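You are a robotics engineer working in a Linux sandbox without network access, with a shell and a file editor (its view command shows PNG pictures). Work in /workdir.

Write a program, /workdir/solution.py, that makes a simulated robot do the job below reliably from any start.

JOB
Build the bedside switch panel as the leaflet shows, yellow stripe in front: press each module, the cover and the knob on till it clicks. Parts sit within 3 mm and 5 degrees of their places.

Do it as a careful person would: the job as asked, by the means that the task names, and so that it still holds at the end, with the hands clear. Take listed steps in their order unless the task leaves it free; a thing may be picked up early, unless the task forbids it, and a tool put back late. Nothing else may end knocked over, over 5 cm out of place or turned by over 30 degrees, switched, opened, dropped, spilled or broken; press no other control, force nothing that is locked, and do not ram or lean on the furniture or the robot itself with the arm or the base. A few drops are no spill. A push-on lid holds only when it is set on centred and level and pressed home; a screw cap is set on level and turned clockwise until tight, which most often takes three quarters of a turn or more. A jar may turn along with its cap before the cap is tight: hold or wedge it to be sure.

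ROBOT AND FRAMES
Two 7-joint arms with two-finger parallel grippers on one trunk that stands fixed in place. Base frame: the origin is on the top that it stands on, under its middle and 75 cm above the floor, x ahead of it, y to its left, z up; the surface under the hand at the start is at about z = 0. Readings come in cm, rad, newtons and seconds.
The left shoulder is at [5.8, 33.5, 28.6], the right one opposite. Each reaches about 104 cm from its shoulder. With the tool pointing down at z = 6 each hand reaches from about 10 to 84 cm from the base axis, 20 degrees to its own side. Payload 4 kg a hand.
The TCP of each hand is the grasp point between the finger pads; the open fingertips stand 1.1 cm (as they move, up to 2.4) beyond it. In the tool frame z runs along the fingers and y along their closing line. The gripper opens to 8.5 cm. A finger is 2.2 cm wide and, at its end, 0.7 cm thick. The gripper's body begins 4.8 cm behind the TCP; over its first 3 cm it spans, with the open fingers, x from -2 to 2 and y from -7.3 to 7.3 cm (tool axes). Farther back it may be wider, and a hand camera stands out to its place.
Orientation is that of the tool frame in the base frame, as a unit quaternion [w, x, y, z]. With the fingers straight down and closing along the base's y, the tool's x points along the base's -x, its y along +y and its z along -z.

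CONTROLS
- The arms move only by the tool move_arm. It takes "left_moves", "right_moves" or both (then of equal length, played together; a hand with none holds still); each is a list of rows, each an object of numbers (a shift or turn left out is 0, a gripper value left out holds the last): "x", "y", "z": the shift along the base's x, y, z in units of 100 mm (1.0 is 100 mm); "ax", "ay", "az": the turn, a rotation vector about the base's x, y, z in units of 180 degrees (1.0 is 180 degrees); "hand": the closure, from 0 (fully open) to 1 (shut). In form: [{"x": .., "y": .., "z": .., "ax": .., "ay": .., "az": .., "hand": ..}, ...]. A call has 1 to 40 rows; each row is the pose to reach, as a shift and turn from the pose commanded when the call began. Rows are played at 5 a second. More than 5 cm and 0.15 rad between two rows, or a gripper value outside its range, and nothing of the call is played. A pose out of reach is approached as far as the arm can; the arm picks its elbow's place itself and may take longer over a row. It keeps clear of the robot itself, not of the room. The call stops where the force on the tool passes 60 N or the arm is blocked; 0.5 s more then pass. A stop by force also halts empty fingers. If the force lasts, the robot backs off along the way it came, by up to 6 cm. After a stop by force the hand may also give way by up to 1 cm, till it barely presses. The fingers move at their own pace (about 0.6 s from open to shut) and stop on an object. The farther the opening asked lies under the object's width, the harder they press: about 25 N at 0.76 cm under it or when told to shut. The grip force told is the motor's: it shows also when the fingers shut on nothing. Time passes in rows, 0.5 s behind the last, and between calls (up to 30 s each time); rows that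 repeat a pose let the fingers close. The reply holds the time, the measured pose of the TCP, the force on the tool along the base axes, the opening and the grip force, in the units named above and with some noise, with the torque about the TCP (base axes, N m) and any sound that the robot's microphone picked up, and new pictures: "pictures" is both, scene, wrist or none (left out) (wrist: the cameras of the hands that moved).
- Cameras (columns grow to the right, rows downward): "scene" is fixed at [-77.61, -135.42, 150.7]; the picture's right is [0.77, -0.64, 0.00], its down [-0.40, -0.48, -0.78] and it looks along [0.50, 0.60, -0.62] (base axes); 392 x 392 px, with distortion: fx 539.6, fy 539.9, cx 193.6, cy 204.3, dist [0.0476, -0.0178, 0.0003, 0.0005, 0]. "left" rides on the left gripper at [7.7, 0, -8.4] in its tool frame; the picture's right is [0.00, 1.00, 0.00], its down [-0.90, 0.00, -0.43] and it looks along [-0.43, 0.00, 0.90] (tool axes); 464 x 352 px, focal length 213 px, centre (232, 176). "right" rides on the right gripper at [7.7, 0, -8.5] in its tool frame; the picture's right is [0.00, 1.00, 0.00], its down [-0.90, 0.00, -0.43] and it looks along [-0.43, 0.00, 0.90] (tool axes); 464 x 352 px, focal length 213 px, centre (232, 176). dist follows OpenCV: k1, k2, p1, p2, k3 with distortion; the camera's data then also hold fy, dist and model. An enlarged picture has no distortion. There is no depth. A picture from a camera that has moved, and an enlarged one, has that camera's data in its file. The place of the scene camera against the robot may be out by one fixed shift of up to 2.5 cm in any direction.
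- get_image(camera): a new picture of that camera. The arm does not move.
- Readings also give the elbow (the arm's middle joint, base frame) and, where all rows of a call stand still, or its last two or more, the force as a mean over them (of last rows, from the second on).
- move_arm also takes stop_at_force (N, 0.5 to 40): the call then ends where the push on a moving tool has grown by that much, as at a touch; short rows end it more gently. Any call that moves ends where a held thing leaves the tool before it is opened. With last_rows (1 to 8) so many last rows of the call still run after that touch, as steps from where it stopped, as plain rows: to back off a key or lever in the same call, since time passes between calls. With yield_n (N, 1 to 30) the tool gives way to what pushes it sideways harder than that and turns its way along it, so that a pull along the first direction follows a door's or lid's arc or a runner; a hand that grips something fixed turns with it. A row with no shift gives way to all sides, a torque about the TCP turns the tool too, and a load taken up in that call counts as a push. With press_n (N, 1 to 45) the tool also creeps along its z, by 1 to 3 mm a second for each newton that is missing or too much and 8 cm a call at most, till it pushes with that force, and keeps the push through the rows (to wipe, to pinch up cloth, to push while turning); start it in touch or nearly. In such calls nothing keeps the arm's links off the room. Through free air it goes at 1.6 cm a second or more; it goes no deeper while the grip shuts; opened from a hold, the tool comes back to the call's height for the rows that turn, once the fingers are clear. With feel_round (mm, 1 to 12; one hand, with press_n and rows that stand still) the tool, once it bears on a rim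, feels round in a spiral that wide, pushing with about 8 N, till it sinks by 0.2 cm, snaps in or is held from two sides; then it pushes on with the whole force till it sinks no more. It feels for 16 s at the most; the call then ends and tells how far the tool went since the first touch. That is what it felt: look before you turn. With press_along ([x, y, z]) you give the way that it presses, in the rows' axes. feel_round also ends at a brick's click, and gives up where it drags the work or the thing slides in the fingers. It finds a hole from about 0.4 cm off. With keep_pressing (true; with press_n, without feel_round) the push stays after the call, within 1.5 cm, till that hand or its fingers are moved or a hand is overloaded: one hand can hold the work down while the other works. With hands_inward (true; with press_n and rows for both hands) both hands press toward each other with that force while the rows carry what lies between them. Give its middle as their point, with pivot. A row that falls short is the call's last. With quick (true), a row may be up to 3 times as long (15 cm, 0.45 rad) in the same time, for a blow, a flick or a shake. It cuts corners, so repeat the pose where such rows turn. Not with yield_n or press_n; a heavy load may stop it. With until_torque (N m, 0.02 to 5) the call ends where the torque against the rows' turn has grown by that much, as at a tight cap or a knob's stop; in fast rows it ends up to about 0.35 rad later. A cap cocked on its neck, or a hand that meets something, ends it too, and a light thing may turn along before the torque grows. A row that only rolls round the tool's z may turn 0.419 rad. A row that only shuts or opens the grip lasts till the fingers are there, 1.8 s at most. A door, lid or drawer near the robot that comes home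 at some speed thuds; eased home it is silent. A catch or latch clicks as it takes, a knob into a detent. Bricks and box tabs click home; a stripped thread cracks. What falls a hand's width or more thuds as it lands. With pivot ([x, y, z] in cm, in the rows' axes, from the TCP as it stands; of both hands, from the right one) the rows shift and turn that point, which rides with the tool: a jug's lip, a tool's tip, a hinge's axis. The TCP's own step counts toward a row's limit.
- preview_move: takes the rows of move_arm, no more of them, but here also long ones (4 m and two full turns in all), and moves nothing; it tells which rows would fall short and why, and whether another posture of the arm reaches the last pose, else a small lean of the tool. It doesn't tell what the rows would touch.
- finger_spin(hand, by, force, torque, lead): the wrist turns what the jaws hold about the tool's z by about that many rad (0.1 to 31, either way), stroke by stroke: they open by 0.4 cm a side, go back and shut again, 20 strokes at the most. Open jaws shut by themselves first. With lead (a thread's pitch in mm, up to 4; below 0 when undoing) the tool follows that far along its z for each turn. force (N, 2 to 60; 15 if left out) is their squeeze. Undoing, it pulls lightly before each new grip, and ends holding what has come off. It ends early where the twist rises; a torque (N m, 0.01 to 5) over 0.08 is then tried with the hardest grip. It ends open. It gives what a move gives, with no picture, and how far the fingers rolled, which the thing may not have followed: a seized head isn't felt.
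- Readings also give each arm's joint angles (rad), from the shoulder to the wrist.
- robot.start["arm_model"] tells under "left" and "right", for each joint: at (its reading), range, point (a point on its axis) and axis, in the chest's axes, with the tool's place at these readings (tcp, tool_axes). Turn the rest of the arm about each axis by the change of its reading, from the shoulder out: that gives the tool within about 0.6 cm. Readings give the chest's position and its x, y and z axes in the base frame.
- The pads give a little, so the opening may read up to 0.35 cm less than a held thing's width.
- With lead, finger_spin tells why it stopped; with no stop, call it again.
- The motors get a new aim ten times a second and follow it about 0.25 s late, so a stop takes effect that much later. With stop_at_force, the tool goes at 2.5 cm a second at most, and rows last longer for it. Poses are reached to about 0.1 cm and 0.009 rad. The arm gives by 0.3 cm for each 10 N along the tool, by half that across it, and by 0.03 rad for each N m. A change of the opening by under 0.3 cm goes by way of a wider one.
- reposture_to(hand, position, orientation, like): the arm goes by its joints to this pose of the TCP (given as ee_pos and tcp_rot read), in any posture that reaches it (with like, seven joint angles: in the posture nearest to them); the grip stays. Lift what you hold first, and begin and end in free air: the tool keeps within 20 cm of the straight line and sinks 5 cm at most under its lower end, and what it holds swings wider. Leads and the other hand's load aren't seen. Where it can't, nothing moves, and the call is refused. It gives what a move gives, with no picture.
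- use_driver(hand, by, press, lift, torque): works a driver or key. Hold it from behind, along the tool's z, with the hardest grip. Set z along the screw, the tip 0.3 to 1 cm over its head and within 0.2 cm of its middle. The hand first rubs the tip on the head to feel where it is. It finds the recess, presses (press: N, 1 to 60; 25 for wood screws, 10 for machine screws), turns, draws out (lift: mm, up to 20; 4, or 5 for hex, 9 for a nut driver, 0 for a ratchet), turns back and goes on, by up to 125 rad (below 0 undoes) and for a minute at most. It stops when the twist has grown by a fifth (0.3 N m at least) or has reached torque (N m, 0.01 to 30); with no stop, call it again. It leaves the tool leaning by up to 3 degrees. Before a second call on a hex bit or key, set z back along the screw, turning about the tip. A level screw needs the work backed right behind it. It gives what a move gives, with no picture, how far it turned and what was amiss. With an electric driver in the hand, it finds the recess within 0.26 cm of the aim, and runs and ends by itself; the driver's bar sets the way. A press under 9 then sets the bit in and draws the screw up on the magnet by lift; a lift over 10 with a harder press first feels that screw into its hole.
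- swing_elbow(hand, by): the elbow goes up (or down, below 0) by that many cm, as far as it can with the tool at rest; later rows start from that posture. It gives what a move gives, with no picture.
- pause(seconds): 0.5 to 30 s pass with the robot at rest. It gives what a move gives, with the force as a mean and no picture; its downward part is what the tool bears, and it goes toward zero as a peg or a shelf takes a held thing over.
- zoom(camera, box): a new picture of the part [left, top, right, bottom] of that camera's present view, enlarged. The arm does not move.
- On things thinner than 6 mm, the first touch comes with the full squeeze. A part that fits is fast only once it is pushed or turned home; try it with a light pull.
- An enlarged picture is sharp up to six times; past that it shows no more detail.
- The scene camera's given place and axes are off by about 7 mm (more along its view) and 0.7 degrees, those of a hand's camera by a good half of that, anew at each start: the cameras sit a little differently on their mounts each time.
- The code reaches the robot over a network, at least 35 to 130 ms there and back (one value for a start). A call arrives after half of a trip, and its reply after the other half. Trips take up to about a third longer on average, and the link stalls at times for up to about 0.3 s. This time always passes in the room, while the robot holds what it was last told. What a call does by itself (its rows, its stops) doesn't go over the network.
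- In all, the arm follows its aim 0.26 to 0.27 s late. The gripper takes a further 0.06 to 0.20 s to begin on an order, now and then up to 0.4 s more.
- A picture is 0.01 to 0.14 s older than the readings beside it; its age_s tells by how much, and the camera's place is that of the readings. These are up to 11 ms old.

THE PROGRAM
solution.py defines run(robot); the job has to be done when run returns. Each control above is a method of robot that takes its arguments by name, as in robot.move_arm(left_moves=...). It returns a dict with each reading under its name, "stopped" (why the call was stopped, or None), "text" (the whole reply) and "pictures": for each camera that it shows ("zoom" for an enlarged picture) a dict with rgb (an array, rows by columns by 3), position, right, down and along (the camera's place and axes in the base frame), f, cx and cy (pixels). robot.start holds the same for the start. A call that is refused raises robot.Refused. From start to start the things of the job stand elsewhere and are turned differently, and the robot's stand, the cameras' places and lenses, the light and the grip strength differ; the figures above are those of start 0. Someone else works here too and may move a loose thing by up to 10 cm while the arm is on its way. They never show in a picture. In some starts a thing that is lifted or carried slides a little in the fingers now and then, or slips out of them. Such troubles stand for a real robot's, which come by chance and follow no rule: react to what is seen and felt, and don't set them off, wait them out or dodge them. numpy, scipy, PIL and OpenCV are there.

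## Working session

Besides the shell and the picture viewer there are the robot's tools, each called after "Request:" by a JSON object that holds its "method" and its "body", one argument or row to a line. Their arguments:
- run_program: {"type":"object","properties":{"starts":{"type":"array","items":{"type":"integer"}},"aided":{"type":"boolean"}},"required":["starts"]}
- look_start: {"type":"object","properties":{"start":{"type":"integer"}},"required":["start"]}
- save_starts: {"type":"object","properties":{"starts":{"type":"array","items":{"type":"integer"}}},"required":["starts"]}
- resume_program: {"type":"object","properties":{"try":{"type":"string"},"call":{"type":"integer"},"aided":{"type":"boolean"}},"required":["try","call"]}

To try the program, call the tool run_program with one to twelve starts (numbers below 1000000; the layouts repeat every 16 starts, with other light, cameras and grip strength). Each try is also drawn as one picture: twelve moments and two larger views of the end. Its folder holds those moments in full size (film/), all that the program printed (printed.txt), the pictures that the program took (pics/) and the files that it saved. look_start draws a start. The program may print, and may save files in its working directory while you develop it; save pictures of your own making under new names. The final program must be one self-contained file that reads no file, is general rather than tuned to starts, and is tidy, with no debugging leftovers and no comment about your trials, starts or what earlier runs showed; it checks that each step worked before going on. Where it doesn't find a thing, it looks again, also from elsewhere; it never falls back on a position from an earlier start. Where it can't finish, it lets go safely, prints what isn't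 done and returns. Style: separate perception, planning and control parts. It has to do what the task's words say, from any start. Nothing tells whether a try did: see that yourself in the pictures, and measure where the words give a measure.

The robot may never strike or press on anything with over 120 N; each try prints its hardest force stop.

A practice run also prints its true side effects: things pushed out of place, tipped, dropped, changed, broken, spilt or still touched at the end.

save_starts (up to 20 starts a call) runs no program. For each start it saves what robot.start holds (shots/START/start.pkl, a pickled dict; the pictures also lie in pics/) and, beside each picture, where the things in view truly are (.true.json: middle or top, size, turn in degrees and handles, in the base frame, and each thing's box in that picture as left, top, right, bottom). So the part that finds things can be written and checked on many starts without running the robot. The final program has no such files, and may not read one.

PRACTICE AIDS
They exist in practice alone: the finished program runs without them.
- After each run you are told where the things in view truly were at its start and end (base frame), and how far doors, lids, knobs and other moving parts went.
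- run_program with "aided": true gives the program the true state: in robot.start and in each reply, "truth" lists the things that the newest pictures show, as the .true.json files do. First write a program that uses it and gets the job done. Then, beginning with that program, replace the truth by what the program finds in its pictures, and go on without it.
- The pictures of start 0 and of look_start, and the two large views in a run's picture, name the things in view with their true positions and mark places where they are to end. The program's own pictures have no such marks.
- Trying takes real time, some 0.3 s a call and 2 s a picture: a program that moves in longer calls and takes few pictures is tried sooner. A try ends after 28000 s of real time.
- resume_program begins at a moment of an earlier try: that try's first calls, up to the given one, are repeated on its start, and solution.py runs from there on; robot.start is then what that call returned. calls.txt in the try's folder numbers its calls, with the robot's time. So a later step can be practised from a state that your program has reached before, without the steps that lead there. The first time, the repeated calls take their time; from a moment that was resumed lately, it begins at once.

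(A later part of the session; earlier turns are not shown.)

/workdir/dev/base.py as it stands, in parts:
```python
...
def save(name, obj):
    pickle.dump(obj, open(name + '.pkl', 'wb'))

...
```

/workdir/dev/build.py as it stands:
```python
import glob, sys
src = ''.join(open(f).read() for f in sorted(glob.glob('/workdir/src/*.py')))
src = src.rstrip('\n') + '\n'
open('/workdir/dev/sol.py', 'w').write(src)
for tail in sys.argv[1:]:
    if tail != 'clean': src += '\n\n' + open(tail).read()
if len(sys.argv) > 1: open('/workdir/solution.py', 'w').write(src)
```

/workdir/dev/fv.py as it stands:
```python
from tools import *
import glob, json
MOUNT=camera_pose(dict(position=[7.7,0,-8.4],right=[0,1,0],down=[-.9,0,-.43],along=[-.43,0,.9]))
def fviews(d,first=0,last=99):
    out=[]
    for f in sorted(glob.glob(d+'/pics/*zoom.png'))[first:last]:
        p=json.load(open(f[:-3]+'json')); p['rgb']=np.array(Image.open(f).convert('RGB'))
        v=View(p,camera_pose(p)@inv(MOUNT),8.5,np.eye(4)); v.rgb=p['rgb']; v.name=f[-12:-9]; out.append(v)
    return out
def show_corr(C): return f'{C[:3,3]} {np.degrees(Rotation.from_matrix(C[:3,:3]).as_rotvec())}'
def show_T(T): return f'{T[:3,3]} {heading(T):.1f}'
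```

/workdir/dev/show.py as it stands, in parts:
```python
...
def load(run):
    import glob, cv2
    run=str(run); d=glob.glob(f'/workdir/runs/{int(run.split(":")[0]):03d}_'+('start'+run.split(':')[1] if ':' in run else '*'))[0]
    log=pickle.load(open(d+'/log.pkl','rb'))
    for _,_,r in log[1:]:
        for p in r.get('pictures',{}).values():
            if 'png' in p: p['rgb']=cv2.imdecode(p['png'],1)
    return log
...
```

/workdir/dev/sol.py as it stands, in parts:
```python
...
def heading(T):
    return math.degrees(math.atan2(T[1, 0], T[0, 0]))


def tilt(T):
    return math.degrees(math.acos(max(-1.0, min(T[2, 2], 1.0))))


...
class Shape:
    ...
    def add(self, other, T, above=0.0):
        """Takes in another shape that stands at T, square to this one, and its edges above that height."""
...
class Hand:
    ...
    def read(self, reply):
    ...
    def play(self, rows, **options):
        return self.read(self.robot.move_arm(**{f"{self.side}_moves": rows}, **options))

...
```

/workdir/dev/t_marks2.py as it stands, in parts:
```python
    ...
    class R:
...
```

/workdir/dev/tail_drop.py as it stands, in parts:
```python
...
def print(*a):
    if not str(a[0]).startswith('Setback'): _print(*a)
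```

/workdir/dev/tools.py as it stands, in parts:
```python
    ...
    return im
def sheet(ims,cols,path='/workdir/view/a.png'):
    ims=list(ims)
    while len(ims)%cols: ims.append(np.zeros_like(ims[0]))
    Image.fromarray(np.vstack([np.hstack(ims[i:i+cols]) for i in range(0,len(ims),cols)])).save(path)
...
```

View /workdir/runs/028_start11000/film.png

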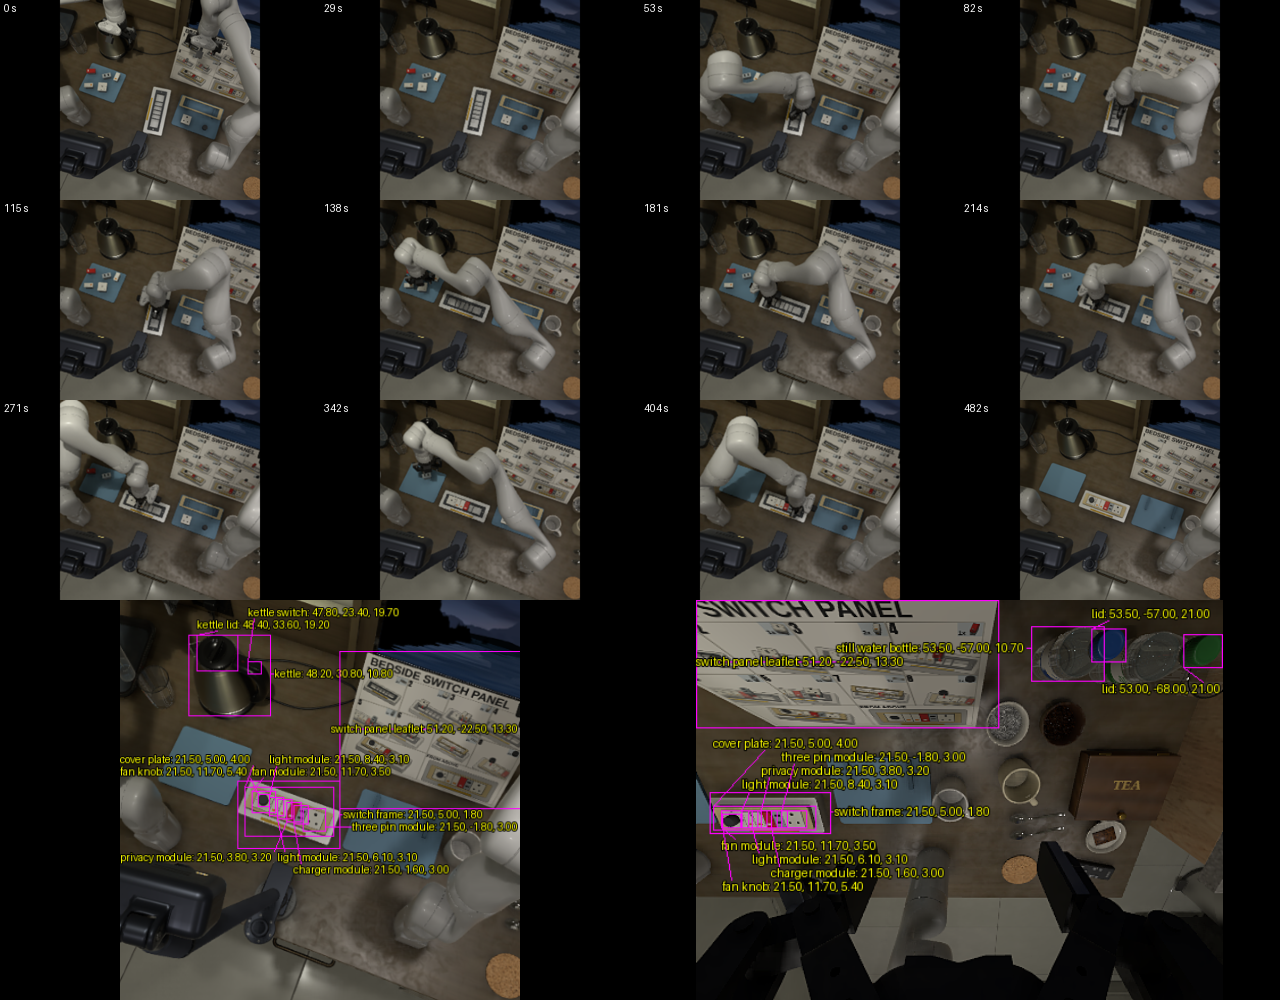

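```bash
cd /workdir/dev; export OMP_NUM_THREADS=1; cat > t_kn2.py <<'E'
from fv import *
rows=[]
for run,k in (('028_start11000',7),('028_start11004',9),('026_start9019',9),('024_start7015',9)):
    vs=fviews('/workdir/runs/'+run,0,999)[-k-3:]
    print(run)
    for v in vs: print('  ',v.name,np.round(v.tool[:3,3],1),'head %.1f tilt %.1f'%(heading(v.tool),180-tilt(v.tool)),'f',round(v.focal))
    print(''.join(open('/workdir/runs/'+run+'/calls.txt').readlines()[-26:]).replace('\n',' | ').replace('move_arm','m'))
    ims=[]
    for v in vs[-8:]:
        im=cv2.resize(np.clip(v.rgb*1.6,0,255).astype(np.uint8),(232,176)); cv2.putText(im,v.name,(3,14),0,0.5,(255,255,0),1); ims.append(im)
    rows.append(np.hstack(ims))
Image.fromarray(np.vstack(rows)).save('/workdir/view/a.png')
E
python3 t_kn2.py
```

```text
028_start11000
   238 [21.8  3.5  8.6] head -89.8 tilt 0.3 f 213
   239 [21.8  3.5  8.6] head -89.8 tilt 0.3 f 213
   245 [21.8  3.4 12.6] head -90.3 tilt 0.3 f 213
   246 [21.8  3.4 12.6] head -90.3 tilt 0.3 f 263
   249 [ 22.  -26.8  10.5] head -89.8 tilt 0.2 f 1277
   252 [ 22.1 -27.    3.8] head -90.1 tilt 0.1 f 868
   255 [21.8 11.8  9.2] head -90.2 tilt 0.2 f 213
   256 [21.8 11.8  9.2] head -90.2 tilt 0.2 f 770
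   266 [21.6 11.7 13.9] head -89.7 tilt 0.4 f 213
   267 [21.5 11.7 13.9] head -89.7 tilt 0.4 f 924
204 440.0 s m | 205 441.4 s m | 206 442.4 s m | 207 444.4 s m | 208 444.5 s zoom | 209 444.6 s zoom | 210 449.8 s m | 211 449.9 s zoom | 212 451.4 s m | 213 454.2 s m | 214 454.3 s zoom | 215 455.3 s m | 216 460.0 s m | 217 460.1 s zoom | 218 460.2 s zoom | 219 462.6 s m | 220 463.8 s m | 221 465.1 s m | 222 466.2 s m | 223 469.6 s m | 224 471.9 s m | 225 473.8 s m | 226 475.8 s m | 227 475.9 s zoom | 228 476.0 s zoom | 229 481.5 s m | 
028_start11004
   275 [20.8  0.1  8.3] head -89.9 tilt 0.2 f 213
   276 [20.8  0.1  8.3] head -89.9 tilt 0.2 f 218
   286 [20.8  0.3 12.6] head -90.2 tilt 0.4 f 213
   287 [20.8  0.3 12.6] head -90.2 tilt 0.4 f 278
   292 [ 22.6 -30.5  10.7] head -0.0 tilt 0.4 f 1278
   296 [ 22.7 -30.5   3.5] head -0.1 tilt 0.5 f 916
   299 [20.6  8.4  9.3] head -0.1 tilt 0.2 f 213
   300 [20.6  8.4  9.3] head -0.1 tilt 0.2 f 785
   302 [20.7  8.5  8.6] head -0.1 tilt 1.2 f 213
   303 [20.7  8.5  8.6] head -0.1 tilt 1.2 f 778
   309 [20.5  8.1 14.2] head -0.1 tilt 1.2 f 213
   310 [20.5  8.1 14.3] head -0.1 tilt 1.2 f 977
249 543.4 s m | 250 545.2 s m | 251 550.4 s m | 252 550.5 s zoom | 253 552.0 s m | 254 554.8 s m | 255 554.9 s zoom | 256 556.1 s m | 257 560.8 s m | 258 560.9 s zoom | 259 561.0 s zoom | 260 563.5 s m | 261 563.6 s zoom | 262 563.7 s zoom | 263 565.3 s m | 264 567.9 s m | 265 569.1 s m | 266 570.3 s m | 267 572.4 s m | 268 572.5 s zoom | 269 572.5 s zoom | 270 575.8 s m | 271 579.7 s m | 272 581.5 s m | 273 586.8 s m | 274 590.3 s reposture_to | 
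026_start9019
   227 [22.7 11.6  8.2] head 89.9 tilt 11.8 f 213
   228 [22.7 11.6  8.2] head 89.9 tilt 11.8 f 241
   230 [22.6 11.8  8.7] head 89.8 tilt 15.7 f 213
   231 [22.6 11.8  8.7] head 89.8 tilt 15.7 f 251
   239 [22.9 13.7 11.9] head 90.3 tilt 15.7 f 213
   240 [22.9 13.7 11.9] head 90.3 tilt 15.7 f 317
   245 [ 23.8 -22.6  10.7] head -0.2 tilt 12.0 f 1277
   248 [ 22.4 -22.2   3.9] head 0.1 tilt 11.5 f 947
   252 [23.2 16.6  9.3] head -0.4 tilt 12.1 f 213
   253 [23.2 16.6  9.3] head -0.4 tilt 12.1 f 804
   262 [24.6 16.7 14.5] head -0.0 tilt 12.1 f 213
   263 [24.6 16.7 14.5] head -0.0 tilt 12.1 f 990
203 407.1 s m | 204 407.2 s zoom | 205 407.2 s zoom | 206 414.2 s m | 207 415.0 s m | 208 421.0 s m | 209 422.2 s m | 210 422.3 s zoom | 211 423.7 s m | 212 426.4 s m | 213 426.5 s zoom | 214 427.5 s m | 215 431.9 s m | 216 431.9 s zoom | 217 432.0 s zoom | 218 433.6 s m | 219 434.8 s m | 220 436.1 s m | 221 437.3 s m | 222 440.5 s m | 223 442.6 s m | 224 443.6 s m | 225 445.6 s m | 226 445.6 s zoom | 227 445.7 s zoom | 228 450.9 s m | 
024_start7015
   249 [24.6 -8.5  8.5] head 88.5 tilt 22.3 f 213
   250 [24.6 -8.5  8.5] head 88.5 tilt 22.3 f 241
   260 [24.7 -5.4 12.1] head 88.4 tilt 23.5 f 213
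   261 [24.7 -5.4 12.1] head 88.4 tilt 23.5 f 337
   266 [ 22.  -39.8  10.7] head -89.9 tilt 11.8 f 1277
   269 [ 22.  -41.3   4.2] head -90.4 tilt 11.9 f 948
   273 [24.9 -3.5  9.2] head -121.8 tilt 12.0 f 213
   274 [24.9 -3.5  9.2] head -121.8 tilt 12.0 f 890
   276 [24.9 -3.4  9.9] head -121.2 tilt 12.0 f 213
   277 [24.9 -3.4  9.9] head -121.2 tilt 12.0 f 897
   284 [25.6 -2.2 14.5] head -121.6 tilt 11.7 f 213
   285 [25.6 -2.2 14.5] head -121.6 tilt 11.7 f 1020
222 465.6 s zoom | 223 465.7 s zoom | 224 471.9 s m | 225 478.1 s m | 226 480.3 s m | 227 480.4 s zoom | 228 481.9 s m | 229 484.6 s m | 230 484.7 s zoom | 231 485.8 s m | 232 490.0 s m | 233 492.3 s swing_elbow | 234 492.4 s zoom | 235 492.5 s zoom | 236 495.5 s m | 237 495.6 s zoom | 238 495.7 s zoom | 239 497.2 s m | 240 500.6 s m | 241 502.8 s m | 242 504.4 s m | 243 506.4 s m | 244 506.5 s zoom | 245 506.6 s zoom | 246 512.9 s m | 247 513.9 s m | 
```

View /workdir/view/a.png

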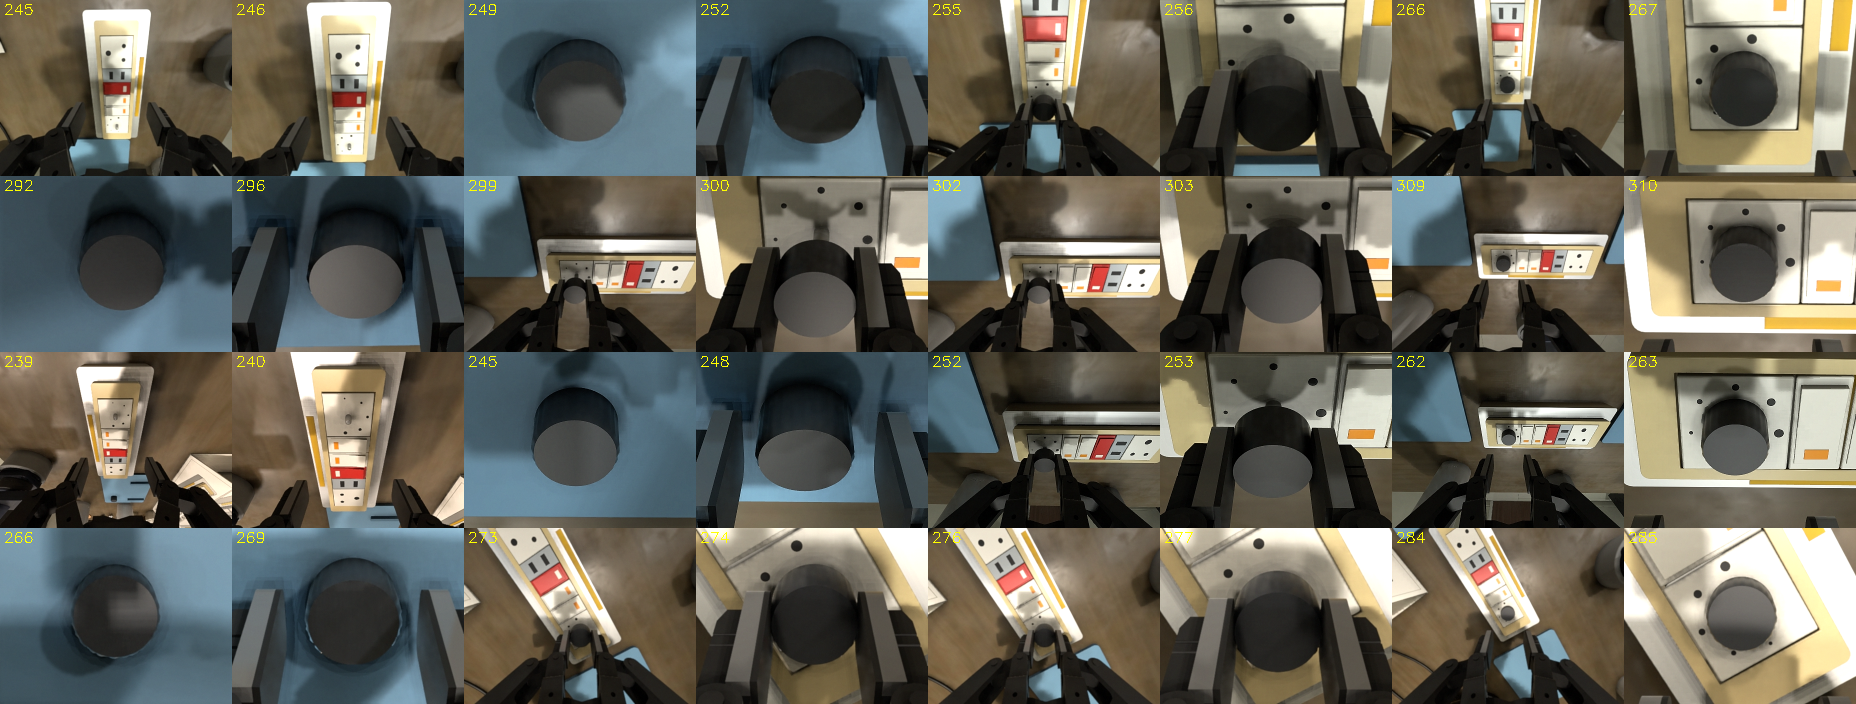

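```bash
cd /workdir; cp solution.py solution_028.py; md5sum solution.py runs/028_start11000/solution.py; cat > solution.py <<'E'
def run(robot):
    for side in ("left", "right"):
        reply = robot.get_image(camera=side)
        print(side, [(t["name"], t["centre"], t["yaw"], t["tilt"]) for t in reply.get("truth", []) if "knob" in t["name"]])
    print({k: v for k, v in robot.start.items() if any(w in k for w in ("ee_pos", "gap", "wrist", "heard", "stopped"))})
E
```

```text
7b81087419a81695cadb051a4dd19a00  solution.py
7b81087419a81695cadb051a4dd19a00  runs/028_start11000/solution.py
```

Request:
{"method": "resume_program", "body": {
  "try": "028_start11000",
  "call": 215,
  "aided": true
}}

```text
start 11000: the program ran to its end; ended at 444 s after 2 calls; force stops 0; side effects: none; picture: runs/029_start11000/film.png
truly, at the start (base frame, cm): switch frame middle [21.6, -1.9, 1.8], turned -172.0 degrees; fan module middle [23.3, 28.7, 3.0], turned -163.0 degrees; light module middle [31.0, 24.0, 2.6], turned -90.0 degrees; light module middle [21.6, 35.6, 2.6], turned 22.0 degrees; privacy module middle [29.3, 37.8, 2.6], turned -157.0 degrees; charger module middle [29.8, 29.2, 2.5], turned 34.0 degrees; three pin module middle [22.0, -17.0, 2.5], turned -90.0 degrees; fan knob middle [22.0, -27.0, 1.6], turned -90.0 degrees; cover plate middle [31.0, -22.0, 2.1], turned -90.0 degrees; kettle switch middle [47.8, 23.4, 19.7], turned to 0.0 degrees (shut 0.0, open 14.0); kettle lid middle [48.4, 33.6, 19.2], turned to -0.0 degrees (shut 0.0, open 80.0); kettle middle [48.2, 30.8, 10.8], turned -93.0 degrees; switch panel leaflet middle [51.2, -22.5, 13.3], turned -90.0 degrees; kettle base middle [48.4, 33.5, 1.2], turned -93.0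 degrees; module board middle [26.5, 30.5, 0.4], turned -90.0 degrees; kettle cord middle [59.2, 20.6, 0.4]
truly, at the end (base frame, cm): switch frame middle [20.4, 5.0, 1.8], turned -85.0 degrees; fan module middle [19.4, 10.1, 5.7], turned -101.0 degrees; light module middle [20.1, 6.1, 4.3], turned -85.0 degrees; privacy module middle [29.3, 37.8, 2.6], turned -157.0 degrees; three pin module middle [20.8, -1.7, 4.2], turned -85.0 degrees; fan knob middle [22.0, -27.0, 1.6], turned -90.0 degrees; cover plate middle [31.0, -22.0, 2.1], turned -90.0 degrees; cover board middle [26.5, -22.0, 0.8], turned -90.0 degrees; mug middle [26.0, -39.5, 4.3], turned -125.0 degrees; middle desk drawer middle [12.0, -10.2, -12.2], slid to 0.0 (shut 0.0, open 35.0); mug middle [30.0, -53.5, 4.3], turned -140.0 degrees; switch panel leaflet middle [51.2, -22.5, 13.3], turned -90.0 degrees; sugar pot middle [42.5, -49.5, 2.1], turned -90.0 degrees; teaspoon middle [20.0, -59.5, 0.7], turned 94.0 degrees; teaspoon middle [15.5, -60.0, 0.7], turned 98.0 degrees; coaster middle [3.0, -57.0, 0.3], turned -78.0 degrees
truly, parts that move: kettle switch turns from 0 (shut) to 14 (open) degrees: 0 at the start, 0 to 0 on the way, 0 at the end; kettle lid turns from 0 (shut) to 80 (open) degrees: -0 at the start, -0 to -0 on the way, -0 at the end; middle desk drawer slides from 0 (shut) to 350 (open) mm: 0 at the start, 0 to 0 on the way, 0 at the end
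left [('fan knob', [22.0, -27.0, 1.6], -90.0, 0)]
right [('fan knob', [22.0, -27.0, 1.6], -90.0, 0)]
{'stopped': None, 'left_ee_pos': [22.07, -27.05, 5.55], 'left_wrist_force': [0.1, 0.0, 0.9], 'left_wrist_torque': [-0.04, -0.01, 0.01], 'left_finger_gap': 0.02, 'right_ee_pos': [52.32, -40.33, 54.11], 'right_wrist_force': [-0.6, 0.2, 0.4], 'right_wrist_torque': [-0.01, -0.01, -0.03], 'right_finger_gap': 8.5}
```

Request:
{"method": "resume_program", "body": {
  "try": "028_start11000",
  "call": 222,
  "aided": true
}}

```text
start 11000: the program ran to its end; ended at 455 s after 2 calls; force stops 0; side effects: none; picture: runs/030_start11000/film.png
truly, at the start (base frame, cm): switch frame middle [21.6, -1.9, 1.8], turned -172.0 degrees; fan module middle [23.3, 28.7, 3.0], turned -163.0 degrees; light module middle [31.0, 24.0, 2.6], turned -90.0 degrees; light module middle [21.6, 35.6, 2.6], turned 22.0 degrees; privacy module middle [29.3, 37.8, 2.6], turned -157.0 degrees; charger module middle [29.8, 29.2, 2.5], turned 34.0 degrees; three pin module middle [22.0, -17.0, 2.5], turned -90.0 degrees; fan knob middle [22.0, -27.0, 1.6], turned -90.0 degrees; cover plate middle [31.0, -22.0, 2.1], turned -90.0 degrees; kettle switch middle [47.8, 23.4, 19.7], turned to 0.0 degrees (shut 0.0, open 14.0); kettle lid middle [48.4, 33.6, 19.2], turned to -0.0 degrees (shut 0.0, open 80.0); kettle middle [48.2, 30.8, 10.8], turned -93.0 degrees; switch panel leaflet middle [51.2, -22.5, 13.3], turned -90.0 degrees; kettle base middle [48.4, 33.5, 1.2], turned -93.0 degrees; module board middle [26.5, 30.5, 0.4], turned -90.0 degrees; kettle cord middle [59.2, 20.6, 0.4]
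truly, at the end (base frame, cm): switch frame middle [20.4, 5.0, 1.8], turned -85.0 degrees; fan module middle [19.4, 10.1, 5.7], turned -101.0 degrees; light module middle [31.0, 24.0, 2.6], turned -90.0 degrees; light module middle [20.1, 6.1, 4.3], turned -85.0 degrees; privacy module middle [29.3, 37.8, 2.6], turned -157.0 degrees; charger module middle [29.7, 29.4, 2.5], turned 34.0 degrees; three pin module middle [20.8, -1.7, 4.2], turned -85.0 degrees; fan knob middle [22.0, -27.0, 1.6], turned -90.0 degrees; cover plate middle [31.0, -22.0, 2.1], turned -90.0 degrees; module board middle [26.5, 30.5, 0.4], turned -90.0 degrees; kettle switch middle [47.9, 23.4, 19.7], turned to 0.0 degrees (shut 0.0, open 14.0); kettle middle [48.3, 30.8, 10.8], turned -93.0 degrees; middle desk drawer middle [12.0, -10.2, -12.2], slid to 0.0 (shut 0.0, open 35.0); cover board middle [26.5, -22.0, 0.8], turned -90.0 degrees; kettle lid middle [48.4, 33.6, 19.2], turned to -0.0 degrees (shut 0.0, open 80.0); kettle base middle [48.4, 33.5, 1.2], turned -93.0 degrees
truly, parts that move: kettle switch turns from 0 (shut) to 14 (open) degrees: 0 at the start, 0 to 0 on the way, 0 at the end; kettle lid turns from 0 (shut) to 80 (open) degrees: -0 at the start, -0 to -0 on the way, -0 at the end; middle desk drawer slides from 0 (shut) to 350 (open) mm: 0 at the start, 0 to 0 on the way, 0 at the end
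left []
right [('fan knob', [22.0, -27.0, 1.6], -90.0, 0)]
{'stopped': None, 'left_ee_pos': [21.49, 11.64, 10.74], 'left_wrist_force': [0.1, 0.0, 0.9], 'left_wrist_torque': [-0.04, -0.01, 0.01], 'left_finger_gap': 0.02, 'right_ee_pos': [52.32, -40.33, 54.12], 'right_wrist_force': [-0.6, 0.2, 0.4], 'right_wrist_torque': [-0.01, -0.01, -0.03], 'right_finger_gap': 8.5}
```

```bash
cd /workdir/dev; python3 build.py tail_rec.py; cat tail_rec.py; cmp sol.py ../solution_028.py && echo same
```

```text
import pickle, traceback, time
class Recorder:
    def __init__(self, robot):
        self._r, self.start, self.Refused, self.log, self.notes = robot, robot.start, robot.Refused, [('start', {}, robot.start)], []
        self.states = []
    def note(self, *a):
        self.notes.append(f'[{len(self.log) - 1}] ' + ' '.join(str(x) for x in a))
    def __getattr__(self, name):
        def call(**kw):
            r = getattr(self._r, name)(**kw)
            self.log.append((name, kw, r))
            if r.get('stopped') or r.get('heard') or ('out of reach' in r.get('text', '') and name != 'swing_elbow'):
                s = 'left' if ('left_moves' in kw or kw.get('hand') == 'left') else 'right'
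                self.note('    ', r.get(s + "_ee_pos"), f'F={r.get(s + "_wrist_force")} gap={r.get(s + "_finger_gap")}', r.get('heard') or '', (r.get('stopped') or '')[30:75], 'REACH' * ('out of reach' in r['text']))
            return r
        return call
def _d(x):
    if isinstance(x, (str, bool)): return x
    if isinstance(x, Step): return x.kind.name[:5]
    if isinstance(x, Thing): return f'{x.kind.name[:5]}@{np.round(x.pose[:3, 3], 2).tolist()},{heading(x.pose):.0f},{tilt(x.pose):.0f},s{x.score:.2f}'
    if isinstance(x, Grasp): return f'g(w={x.width:.2f},c={x.cost:.1f},lean={180 - tilt(x.hold):.0f})'
    if isinstance(x, Kind): return x.name[:5]
    if isinstance(x, (tuple, list)): return ' '.join(str(_d(y)) for y in x)
    return ''
def _state(job):
    P = lambda t: (t.kind.name, t.kind.size, t.pose.copy(), t.score)
    return dict(boards=[P(t) for t in job.boards], loose=[P(t) for t in job.loose], frame=job.frame and P(job.frame), done=len(job.done), border=job.border.copy(),
                corr={s: h.correction.copy() for s, h in job.hands.items()}, lost_at=job.lost_at, tools={s: h.tool.copy() for s, h in job.hands.items()})
def _trace(name):
    f = getattr(Job, name)
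    def g(self, *a, **k):
        if name in ('pick', 'press', 'search', 'set_down', 'find_frame', 'put_back'): self.robot.note(name, _d(a))
        if name in ('search', 'next_transfer', 'put_back'): self.robot.states.append((len(self.robot.log) - 1, name, _state(self)))
        try:
            r = f(self, *a, **k)
        except Setback as e:
            if not getattr(e, 'told', 0): self.robot.note('SETBACK', e); e.told = 1
            raise
        if name in ('look_at_place', 'look_at_load', 'press'): self.robot.note(' ', name, '->', _d(r))
        if name == 'search': self.robot.note(' ', name, '->', _d(self.in_stock(a[0])))
        if name == 'inspect': self.robot.note('  inspect', _d(a), '->', _d(r) if r else 'no')
        if name == 'next_transfer' and r and not r.goal.overlaps(self.frame): self.robot.note('  via', _d(r.goal), f'c={r.cost:.1f}')
        if name == 'renew_frame': self.robot.note('   frame', _d(self.frame))
        if name == 'remeasure': self.robot.note('   re', _d(a[1]))
        return r
    setattr(Job, name, g)
for _n in ('pick', 'press', 'search', 'set_down', 'find_frame', 'put_back', 'look_at_place', 'look_at_load', 'renew_frame', 'remeasure', 'survey', 'mount', 'face_frame', 'inspect', 'next_transfer'):
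    _trace(_n)
_mp = measure_placed
def measure_placed(views, step, frame):
    r = _mp(views, step, frame); _REC.note('   placed', _d(Thing(r.kind, inv(frame.pose @ step.home) @ r.pose, r.score))); return r
_run = run
def run(robot):
    global _REC
    _REC = rec = Recorder(robot); t0 = time.process_time()
    try:
        _run(rec)
    except Exception:
        rec.note(traceback.format_exc()); print(traceback.format_exc()[-400:])
    print('calls', len(rec.log), 'pictures', sum(n == 'zoom' for n, _, _ in rec.log), 'cpu', round(time.process_time() - t0))
    open('notes.txt', 'w').write('\n'.join(rec.notes) + '\n')
    for _, _, r in rec.log[1:]:
        for p in r.get('pictures', {}).values():
            p['png'] = cv2.imencode('.png', p.pop('rgb'))[1]
    pickle.dump(rec.states, open('states.pkl', 'wb'))
    pickle.dump(rec.log, open('log.pkl', 'wb'))
same
```

Request:
{"method": "run_program", "body": {
  "starts": [11000,11004,9019],
  "aided": true
}}

```text
start 11000: the program ran to its end; ended at 454 s after 216 calls; force stops 0; side effects: none; picture: runs/031_start11000/film.png
truly, at the start (base frame, cm): switch frame middle [21.6, -1.9, 1.8], turned -172.0 degrees; fan module middle [23.3, 28.7, 3.0], turned -163.0 degrees; light module middle [31.0, 24.0, 2.6], turned -90.0 degrees; light module middle [21.6, 35.6, 2.6], turned 22.0 degrees; privacy module middle [29.3, 37.8, 2.6], turned -157.0 degrees; charger module middle [29.8, 29.2, 2.5], turned 34.0 degrees; three pin module middle [22.0, -17.0, 2.5], turned -90.0 degrees; fan knob middle [22.0, -27.0, 1.6], turned -90.0 degrees; cover plate middle [31.0, -22.0, 2.1], turned -90.0 degrees; kettle switch middle [47.8, 23.4, 19.7], turned to 0.0 degrees (shut 0.0, open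 14.0); kettle lid middle [48.4, 33.6, 19.2], turned to -0.0 degrees (shut 0.0, open 80.0); kettle middle [48.2, 30.8, 10.8], turned -93.0 degrees; switch panel leaflet middle [51.2, -22.5, 13.3], turned -90.0 degrees; kettle base middle [48.4, 33.5, 1.2], turned -93.0 degrees; module board middle [26.5, 30.5, 0.4], turned -90.0 degrees; kettle cord middle [59.2, 20.6, 0.4]
truly, at the end (base frame, cm): switch frame middle [21.5, 5.0, 1.8], turned -90.0 degrees; fan module middle [21.5, 11.7, 3.5], turned -91.0 degrees; light module middle [21.5, 8.4, 3.1], turned -90.0 degrees; light module middle [21.5, 6.1, 3.1], turned -91.0 degrees; privacy module middle [21.5, 3.9, 3.2], turned -91.0 degrees; charger module middle [21.5, 1.6, 3.0], turned 90.0 degrees; three pin module middle [21.4, -1.8, 3.0], turned -91.0 degrees; fan knob middle [21.5, 11.7, 5.4], turned -90.0 degrees; cover plate middle [21.5, 5.0, 4.0], turned -90.0 degrees; kettle lid middle [48.4, 33.6, 19.2], turned to -0.0 degrees (shut 0.0, open 80.0); kettle switch middle [47.8, 23.4, 19.7], turned to 0.0 degrees (shut 0.0, open 14.0); lid middle [53.5, -57.0, 21.0], turned -80.0 degrees; lid middle [53.0, -68.0, 21.0], turned -110.0 degrees; kettle middle [48.2, 30.8, 10.8], turned -93.0 degrees; switch panel leaflet middle [51.2, -22.5, 13.3], turned -90.0 degrees; still water bottle middle [53.5, -57.0, 10.7], turned -80.0 degrees
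truly, parts that move: kettle switch turns from 0 (shut) to 14 (open) degrees: 0 at the start, 0 to 0 on the way, 0 at the end; kettle lid turns from 0 (shut) to 80 (open) degrees: -0 at the start, -0 to -0 on the way, -0 at the end; middle desk drawer slides from 0 (shut) to 350 (open) mm: 0 at the start, 0 to 0 on the way, 0 at the end
The panel is built.
calls 217 pictures 63 cpu 39

start 11004: the program ran to its end; ended at 504 s after 245 calls; force stops 0; side effects: none; picture: runs/031_start11004/film.png
truly, at the start (base frame, cm): switch frame middle [19.8, -1.0, 1.8], turned 4.0 degrees; fan module middle [21.7, 20.1, 3.0], turned 106.0 degrees; light module middle [29.6, 20.6, 2.6], turned 32.0 degrees; light module middle [22.0, 32.0, 2.6], turned -90.0 degrees; privacy module middle [31.0, 32.0, 2.6], turned -90.0 degrees; charger module middle [31.0, 25.5, 2.5], turned -90.0 degrees; three pin module middle [22.6, -20.8, 2.5], turned -89.0 degrees; fan knob middle [22.8, -30.8, 1.6], turned -89.0 degrees; cover plate middle [31.7, -25.6, 2.1], turned -89.0 degrees; kettle switch middle [47.8, 18.4, 19.7], turned to 0.0 degrees (shut 0.0, open 14.0); kettle lid middle [48.4, 28.6, 19.2], turned to -0.0 degrees (shut 0.0, open 80.0); switch panel leaflet middle [51.2, -27.5, 13.3], turned -90.0 degrees; kettle middle [48.2, 25.8, 10.8], turned -93.0 degrees; kettle base middle [48.4, 28.5, 1.2], turned -93.0 degrees; kettle cord middle [59.2, 15.6, 0.4]; module board middle [26.5, 25.5, 0.4], turned -90.0 degrees
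truly, at the end (base frame, cm): switch frame middle [20.8, 1.5, 1.8], turned -90.0 degrees; fan module middle [20.8, 8.2, 3.5], turned -90.0 degrees; light module middle [20.8, 2.6, 3.1], turned -91.0 degrees; light module middle [20.8, 4.8, 3.1], turned -90.0 degrees; privacy module middle [20.8, 0.3, 3.1], turned -91.0 degrees; charger module middle [20.8, -1.9, 3.0], turned -90.0 degrees; three pin module middle [20.8, -5.3, 3.0], turned -90.0 degrees; fan knob middle [20.8, 8.2, 5.4], turned -90.0 degrees; cover plate middle [20.8, 1.5, 4.0], turned -90.0 degrees; kettle lid middle [48.4, 28.6, 19.2], turned to -0.0 degrees (shut 0.0, open 80.0); kettle switch middle [47.8, 18.4, 19.7], turned to 0.0 degrees (shut 0.0, open 14.0); spray trigger middle [50.5, 56.8, 16.7], turned to -0.0 degrees (shut 0.0, open 20.0); lid middle [53.5, -62.0, 21.0], turned -80.0 degrees; switch panel leaflet middle [51.2, -27.5, 13.3], turned -90.0 degrees; kettle middle [48.2, 25.8, 10.8], turned -93.0 degrees; glass middle [40.5, 44.4, 5.0], turned -70.0 degrees
truly, parts that move: kettle switch turns from 0 (shut) to 14 (open) degrees: 0 at the start, 0 to 0 on the way, 0 at the end; kettle lid turns from 0 (shut) to 80 (open) degrees: -0 at the start, -0 to -0 on the way, -0 at the end; spray trigger turns from 0 (shut) to 20 (open) degrees: -0 at the start, -0 to -0 on the way, -0 at the end; middle desk drawer slides from 0 (shut) to 350 (open) mm: 0 at the start, 0 to 0 on the way, 0 at the end; left desk drawer slides from 0 (shut) to 350 (open) mm: 0 at the start, 0 to 0 on the way, 0 at the end
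Setback: the light module does not go in.
Setback: the privacy module does not go in.
The panel is built.
calls 246 pictures 71 cpu 38

start 9019: the program ran to its end; ended at 491 s after 245 calls; force stops 0; side effects: none; picture: runs/031_start9019/film.png
truly, at the start (base frame, cm): switch frame middle [18.9, 8.9, 1.8], turned 176.0 degrees; fan module middle [22.0, 32.0, 3.0], turned -90.0 degrees; light module middle [31.0, 29.0, 2.6], turned -90.0 degrees; light module middle [22.0, 42.0, 2.6], turned -90.0 degrees; privacy module middle [29.2, 41.8, 2.6], turned -69.0 degrees; charger module middle [31.0, 35.5, 2.5], turned -90.0 degrees; three pin module middle [22.0, -12.0, 2.5], turned -90.0 degrees; cover plate middle [31.0, -17.0, 2.1], turned -90.0 degrees; kettle lid middle [48.4, 38.6, 19.2], turned to -0.0 degrees (shut 0.0, open 80.0); switch panel leaflet middle [51.2, -17.5, 13.3], turned -90.0 degrees; kettle switch middle [47.8, 28.4, 19.7], turned to 0.0 degrees (shut 0.0, open 14.0); spray trigger middle [52.6, 65.9, 16.7], turned to -0.0 degrees (shut 0.0, open 20.0); kettle middle [48.2, 35.8, 10.8], turned -93.0 degrees; glass middle [40.5, 54.4, 5.0], turned -70.0 degrees; spray bottle middle [50.5, 65.1, 10.3], turned -160.0 degrees; kettle plug middle [67.9, 50.9, 7.0], turned -90.0 degrees
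truly, at the end (base frame, cm): switch frame middle [20.3, 10.1, 1.8], turned -90.0 degrees; fan module middle [20.3, 16.9, 3.5], turned -90.0 degrees; light module middle [20.3, 13.5, 3.1], turned -90.0 degrees; light module middle [20.3, 11.3, 3.1], turned -90.0 degrees; privacy module middle [20.3, 9.0, 3.1], turned -90.0 degrees; charger module middle [20.3, 6.8, 3.0], turned -90.0 degrees; three pin module middle [20.3, 3.4, 3.0], turned -90.0 degrees; fan knob middle [20.3, 16.9, 5.4], turned -90.0 degrees; cover plate middle [20.3, 10.1, 4.0], turned -90.0 degrees; kettle lid middle [48.4, 38.6, 19.2], turned to -0.0 degrees (shut 0.0, open 80.0); kettle switch middle [47.8, 28.4, 19.7], turned to 0.0 degrees (shut 0.0, open 14.0); lid middle [53.5, -52.0, 21.0], turned -80.0 degrees; lid middle [53.0, -63.0, 21.0], turned -110.0 degrees; kettle middle [48.2, 35.8, 10.8], turned -93.0 degrees; still water bottle middle [53.5, -52.0, 10.7], turned -80.0 degrees; spray trigger middle [52.6, 65.9, 16.7], turned to -0.0 degrees (shut 0.0, open 20.0)
truly, parts that move: kettle lid turns from 0 (shut) to 80 (open) degrees: -0 at the start, -0 to -0 on the way, -0 at the end; kettle switch turns from 0 (shut) to 14 (open) degrees: 0 at the start, 0 to 0 on the way, 0 at the end; spray trigger turns from 0 (shut) to 20 (open) degrees: -0 at the start, -0 to -0 on the way, -0 at the end; middle desk drawer slides from 0 (shut) to 350 (open) mm: 0 at the start, 0 to 0 on the way, 0 at the end; left desk drawer slides from 0 (shut) to 350 (open) mm: 0 at the start, 0 to 0 on the way, 0 at the end
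Setback: the fan module does not go in.
Setback: the frame is no longer where it was.
The panel is built.
calls 246 pictures 73 cpu 49
```

```bash
cd /workdir/dev; export OMP_NUM_THREADS=1; python3 build.py clean; cmp ../solution.py ../solution_028.py && echo restored; cat > t_kn3.py <<'E'
import glob,pickle,numpy as np,math
from scipy.spatial.transform import Rotation
for f in sorted(glob.glob('/workdir/runs/*/log.pkl')):
    log=pickle.load(open(f,'rb'))
    if 'truth' not in log[0][2]: continue
    out=[];last=None;tool={}
    for n,(name,kw,r) in enumerate(log):
        for s in('left','right'):
            if s+'_ee_pos' in r: tool[s]=(np.array(r[s+'_ee_pos']),r[s+'_tcp_rot'],r[s+'_finger_gap'])
        k=[t for t in r.get('truth',[]) if t['name']=='fan knob']
        if not k or name!='zoom': continue
        k=k[0]; s=kw['camera']; p,(w,x,y,z),g=tool[s]; R=Rotation.from_quat((x,y,z,w)).as_matrix()
        d=np.array(k['centre'])-p
        if np.linalg.norm(d)<9:
            h=math.degrees(math.atan2(R[1,1],R[0,1]))
            cur=(round((k['yaw']-h+180)%360-180),k['tilt'],round(g,1))
            if cur!=last: out.append(f"{n}:z{k['centre'][2]} g{cur[2]} yaw{cur[0]} t{cur[1]}")
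            last=cur
    if out: print(f.split('/')[-2],' | '.join(out)[:330])
E
python3 t_kn3.py
```

```text
restored
012_start12 226:z1.6 g3.7 yaw16 t0 | 229:z7.3 g2.6 yaw15 t1 | 236:z5.4 g3.6 yaw16 t0
012_start6 282:z1.6 g3.6 yaw-16 t0 | 285:z7.3 g2.6 yaw-16 t1 | 293:z5.5 g3.6 yaw-16 t0
015_start0 207:z1.6 g3.6 yaw30 t0 | 210:z6.9 g2.6 yaw30 t1
015_start1 238:z1.6 g3.6 yaw16 t0 | 241:z7.2 g2.6 yaw15 t2
015_start3 233:z1.6 g3.6 yaw27 t0 | 236:z1.6 g3.6 yaw35 t0 | 239:z7.5 g2.5 yaw35 t0 | 242:z7.0 g2.5 yaw36 t1 | 251:z5.5 g3.6 yaw34 t0
015_start6 207:z1.6 g3.6 yaw-21 t0 | 210:z7.2 g2.6 yaw-20 t2 | 217:z5.4 g3.6 yaw-21 t0
016_start10 234:z1.6 g3.6 yaw126 t0 | 237:z1.6 g3.6 yaw135 t0 | 240:z7.3 g2.6 yaw135 t1 | 250:z5.4 g3.6 yaw134 t0
016_start2 193:z1.6 g3.6 yaw-45 t0 | 196:z1.6 g3.6 yaw-47 t0 | 199:z7.4 g2.6 yaw-46 t0 | 207:z7.3 g2.6 yaw-47 t1 | 216:z5.4 g3.6 yaw-46 t0
016_start4 188:z1.6 g3.6 yaw-30 t0 | 191:z7.2 g2.6 yaw-30 t1 | 206:z5.4 g3.6 yaw-30 t0
016_start5 231:z1.6 g3.6 yaw-52 t0 | 234:z1.6 g3.6 yaw-64 t0 | 237:z7.0 g2.6 yaw-65 t0 | 247:z5.4 g3.7 yaw-65 t0
016_start9 225:z1.6 g3.6 yaw97 t0 | 228:z1.6 g3.6 yaw110 t0 | 231:z6.9 g2.6 yaw110 t3 | 239:z7.2 g2.6 yaw110 t2
017_start11 245:z1.6 g3.6 yaw9 t0 | 248:z7.3 g2.6 yaw10 t1 | 258:z5.4 g3.6 yaw9 t0
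017_start12 227:z1.6 g3.6 yaw121 t0 | 230:z1.6 g3.6 yaw133 t0 | 233:z7.0 g2.6 yaw117 t0 | 243:z5.4 g3.6 yaw117 t0
017_start13 195:z1.6 g3.6 yaw-58 t0 | 198:z7.1 g2.5 yaw-58 t1 | 208:z5.4 g3.6 yaw-59 t0
017_start14 211:z1.6 g3.6 yaw-9 t0 | 220:z1.6 g3.7 yaw10 t0 | 223:z7.2 g2.5 yaw11 t1 | 233:z5.4 g3.7 yaw12 t0
017_start15 223:z1.6 g3.6 yaw116 t0 | 226:z6.9 g2.6 yaw115 t2
017_start7 197:z1.6 g3.6 yaw13 t0 | 200:z7.2 g2.6 yaw13 t1 | 205:z7.2 g2.6 yaw14 t1 | 213:z5.4 g3.6 yaw14 t0
017_start8 217:z1.6 g3.6 yaw121 t0 | 220:z1.6 g3.6 yaw127 t0 | 223:z7.3 g2.6 yaw127 t1 | 232:z5.4 g3.6 yaw126 t0
020_start2000 845:z1.6 g3.6 yaw120 t0 | 953:z2.1 g3.6 yaw3 t85 | 957:z4.8 g2.6 yaw25 t1 | 969:z1.6 g3.6 yaw56 t0 | 1004:z5.9 g3.6 yaw2 t90 | 1009:z4.3 g2.6 yaw69 t1 | 1020:z1.6 g3.7 yaw84 t0 | 1027:z1.6 g3.6 yaw54 t0 | 1033:z6.7 g2.6 yaw55 t1 | 1040:z7.1 g2.6 yaw55 t2
020_start2001 585:z1.6 g3.6 yaw0 t0 | 619:z5.5 g3.6 yaw-108 t4
020_start2004 145:z1.6 g1.9 yaw92 t0 | 180:z1.6 g3.2 yaw-88 t0 | 518:z1.6 g3.6 yaw-58 t0 | 542:z1.6 g3.6 yaw-54 t0 | 593:z2.1 g3.6 yaw167 t85 | 597:z4.6 g2.5 yaw118 t1 | 607:z1.6 g3.5 yaw103 t0 | 613:z7.0 g2.6 yaw104 t0 | 619:z7.1 g2.6 yaw103 t0 | 629:z5.4 g3.6 yaw105 t0
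020_start2007 468:z1.6 g3.5 yaw30 t0 | 502:z5.7 g3.6 yaw117 t4 | 515:z5.7 g3.6 yaw87 t4 | 518:z7.1 g2.6 yaw87 t1
020_start2009 480:z1.6 g3.6 yaw120 t0 | 596:z5.8 g3.6 yaw-1 t91 | 599:z5.8 g3.6 yaw1 t91 | 602:z4.9 g2.5 yaw-2 t89 | 631:z2.1 g3.7 yaw177 t85 | 634:z5.5 g2.5 yaw176 t85 | 660:z2.1 g3.6 yaw-2 t85 | 664:z4.8 g2.5 yaw-35 t3 | 689:z2.1 g3.6 yaw-135 t29 | 692:z2.1 g3.6 yaw-133 t29 | 723:z5.7 g3.6 yaw53 t4 | 734:z7.0 g2.6 yaw53 t2 | 742:z5.4 g3.6 y
020_start2013 281:z1.6 g4.5 yaw90 t0 | 299:z1.6 g5.5 yaw88 t0 | 637:z1.6 g4.5 yaw90 t0 | 655:z1.6 g5.5 yaw90 t0 | 1756:z1.6 g3.6 yaw-60 t0 | 1773:z1.6 g3.5 yaw126 t0
031_start11000 201:z1.6 g3.6 yaw0 t0 | 204:z7.3 g2.6 yaw0 t0 | 214:z5.4 g3.6 yaw0 t0
031_start11004 227:z1.6 g3.6 yaw61 t0 | 233:z7.1 g2.6 yaw61 t0 | 243:z5.4 g3.6 yaw61 t0
031_start9019 232:z1.6 g3.6 yaw0 t0 | 235:z7.1 g2.6 yaw0 t1 | 243:z5.4 g3.6 yaw0 t0
```

```bash
cd /workdir; python3 - <<'E'
import ast,re,collections
src=open('solution.py').read(); t=ast.parse(src)
defs=set()
for n in ast.walk(t):
    if isinstance(n,(ast.FunctionDef,ast.ClassDef)): defs.add(n.name)
    if isinstance(n,ast.Name) and isinstance(n.ctx,ast.Store): defs.add(n.id)
    if isinstance(n,ast.Attribute) and isinstance(n.ctx,ast.Store): defs.add(n.attr)
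    if isinstance(n,ast.alias): defs.add(n.asname or n.name)
    if isinstance(n,ast.arg): defs.add(n.arg)
used=collections.Counter([n.id for n in ast.walk(t) if isinstance(n,ast.Name) and isinstance(n.ctx,ast.Load)]+[n.attr for n in ast.walk(t) if isinstance(n,ast.Attribute) and isinstance(n.ctx,ast.Load)])
print('unused:',sorted(d for d in defs if not used[d]))
print('long lines:',sum(len(l)>120 for l in src.splitlines()),'prints:',re.findall(r'print\(.*',src))
print(re.findall(r'(?i)trial|debug|truth|pickle|open\(|imread|np\.load',src))
E
md5sum solution.py runs/028_start11000/solution.py
```

```text
unused: ['_', '__init__']
long lines: 0 prints: ['print(f"Setback: {setback}.")', 'print(f"Not done: {\', \'.join(undone)}." if undone else "The panel is built.")']
[]
7b81087419a81695cadb051a4dd19a00  solution.py
7b81087419a81695cadb051a4dd19a00  runs/028_start11000/solution.py
```

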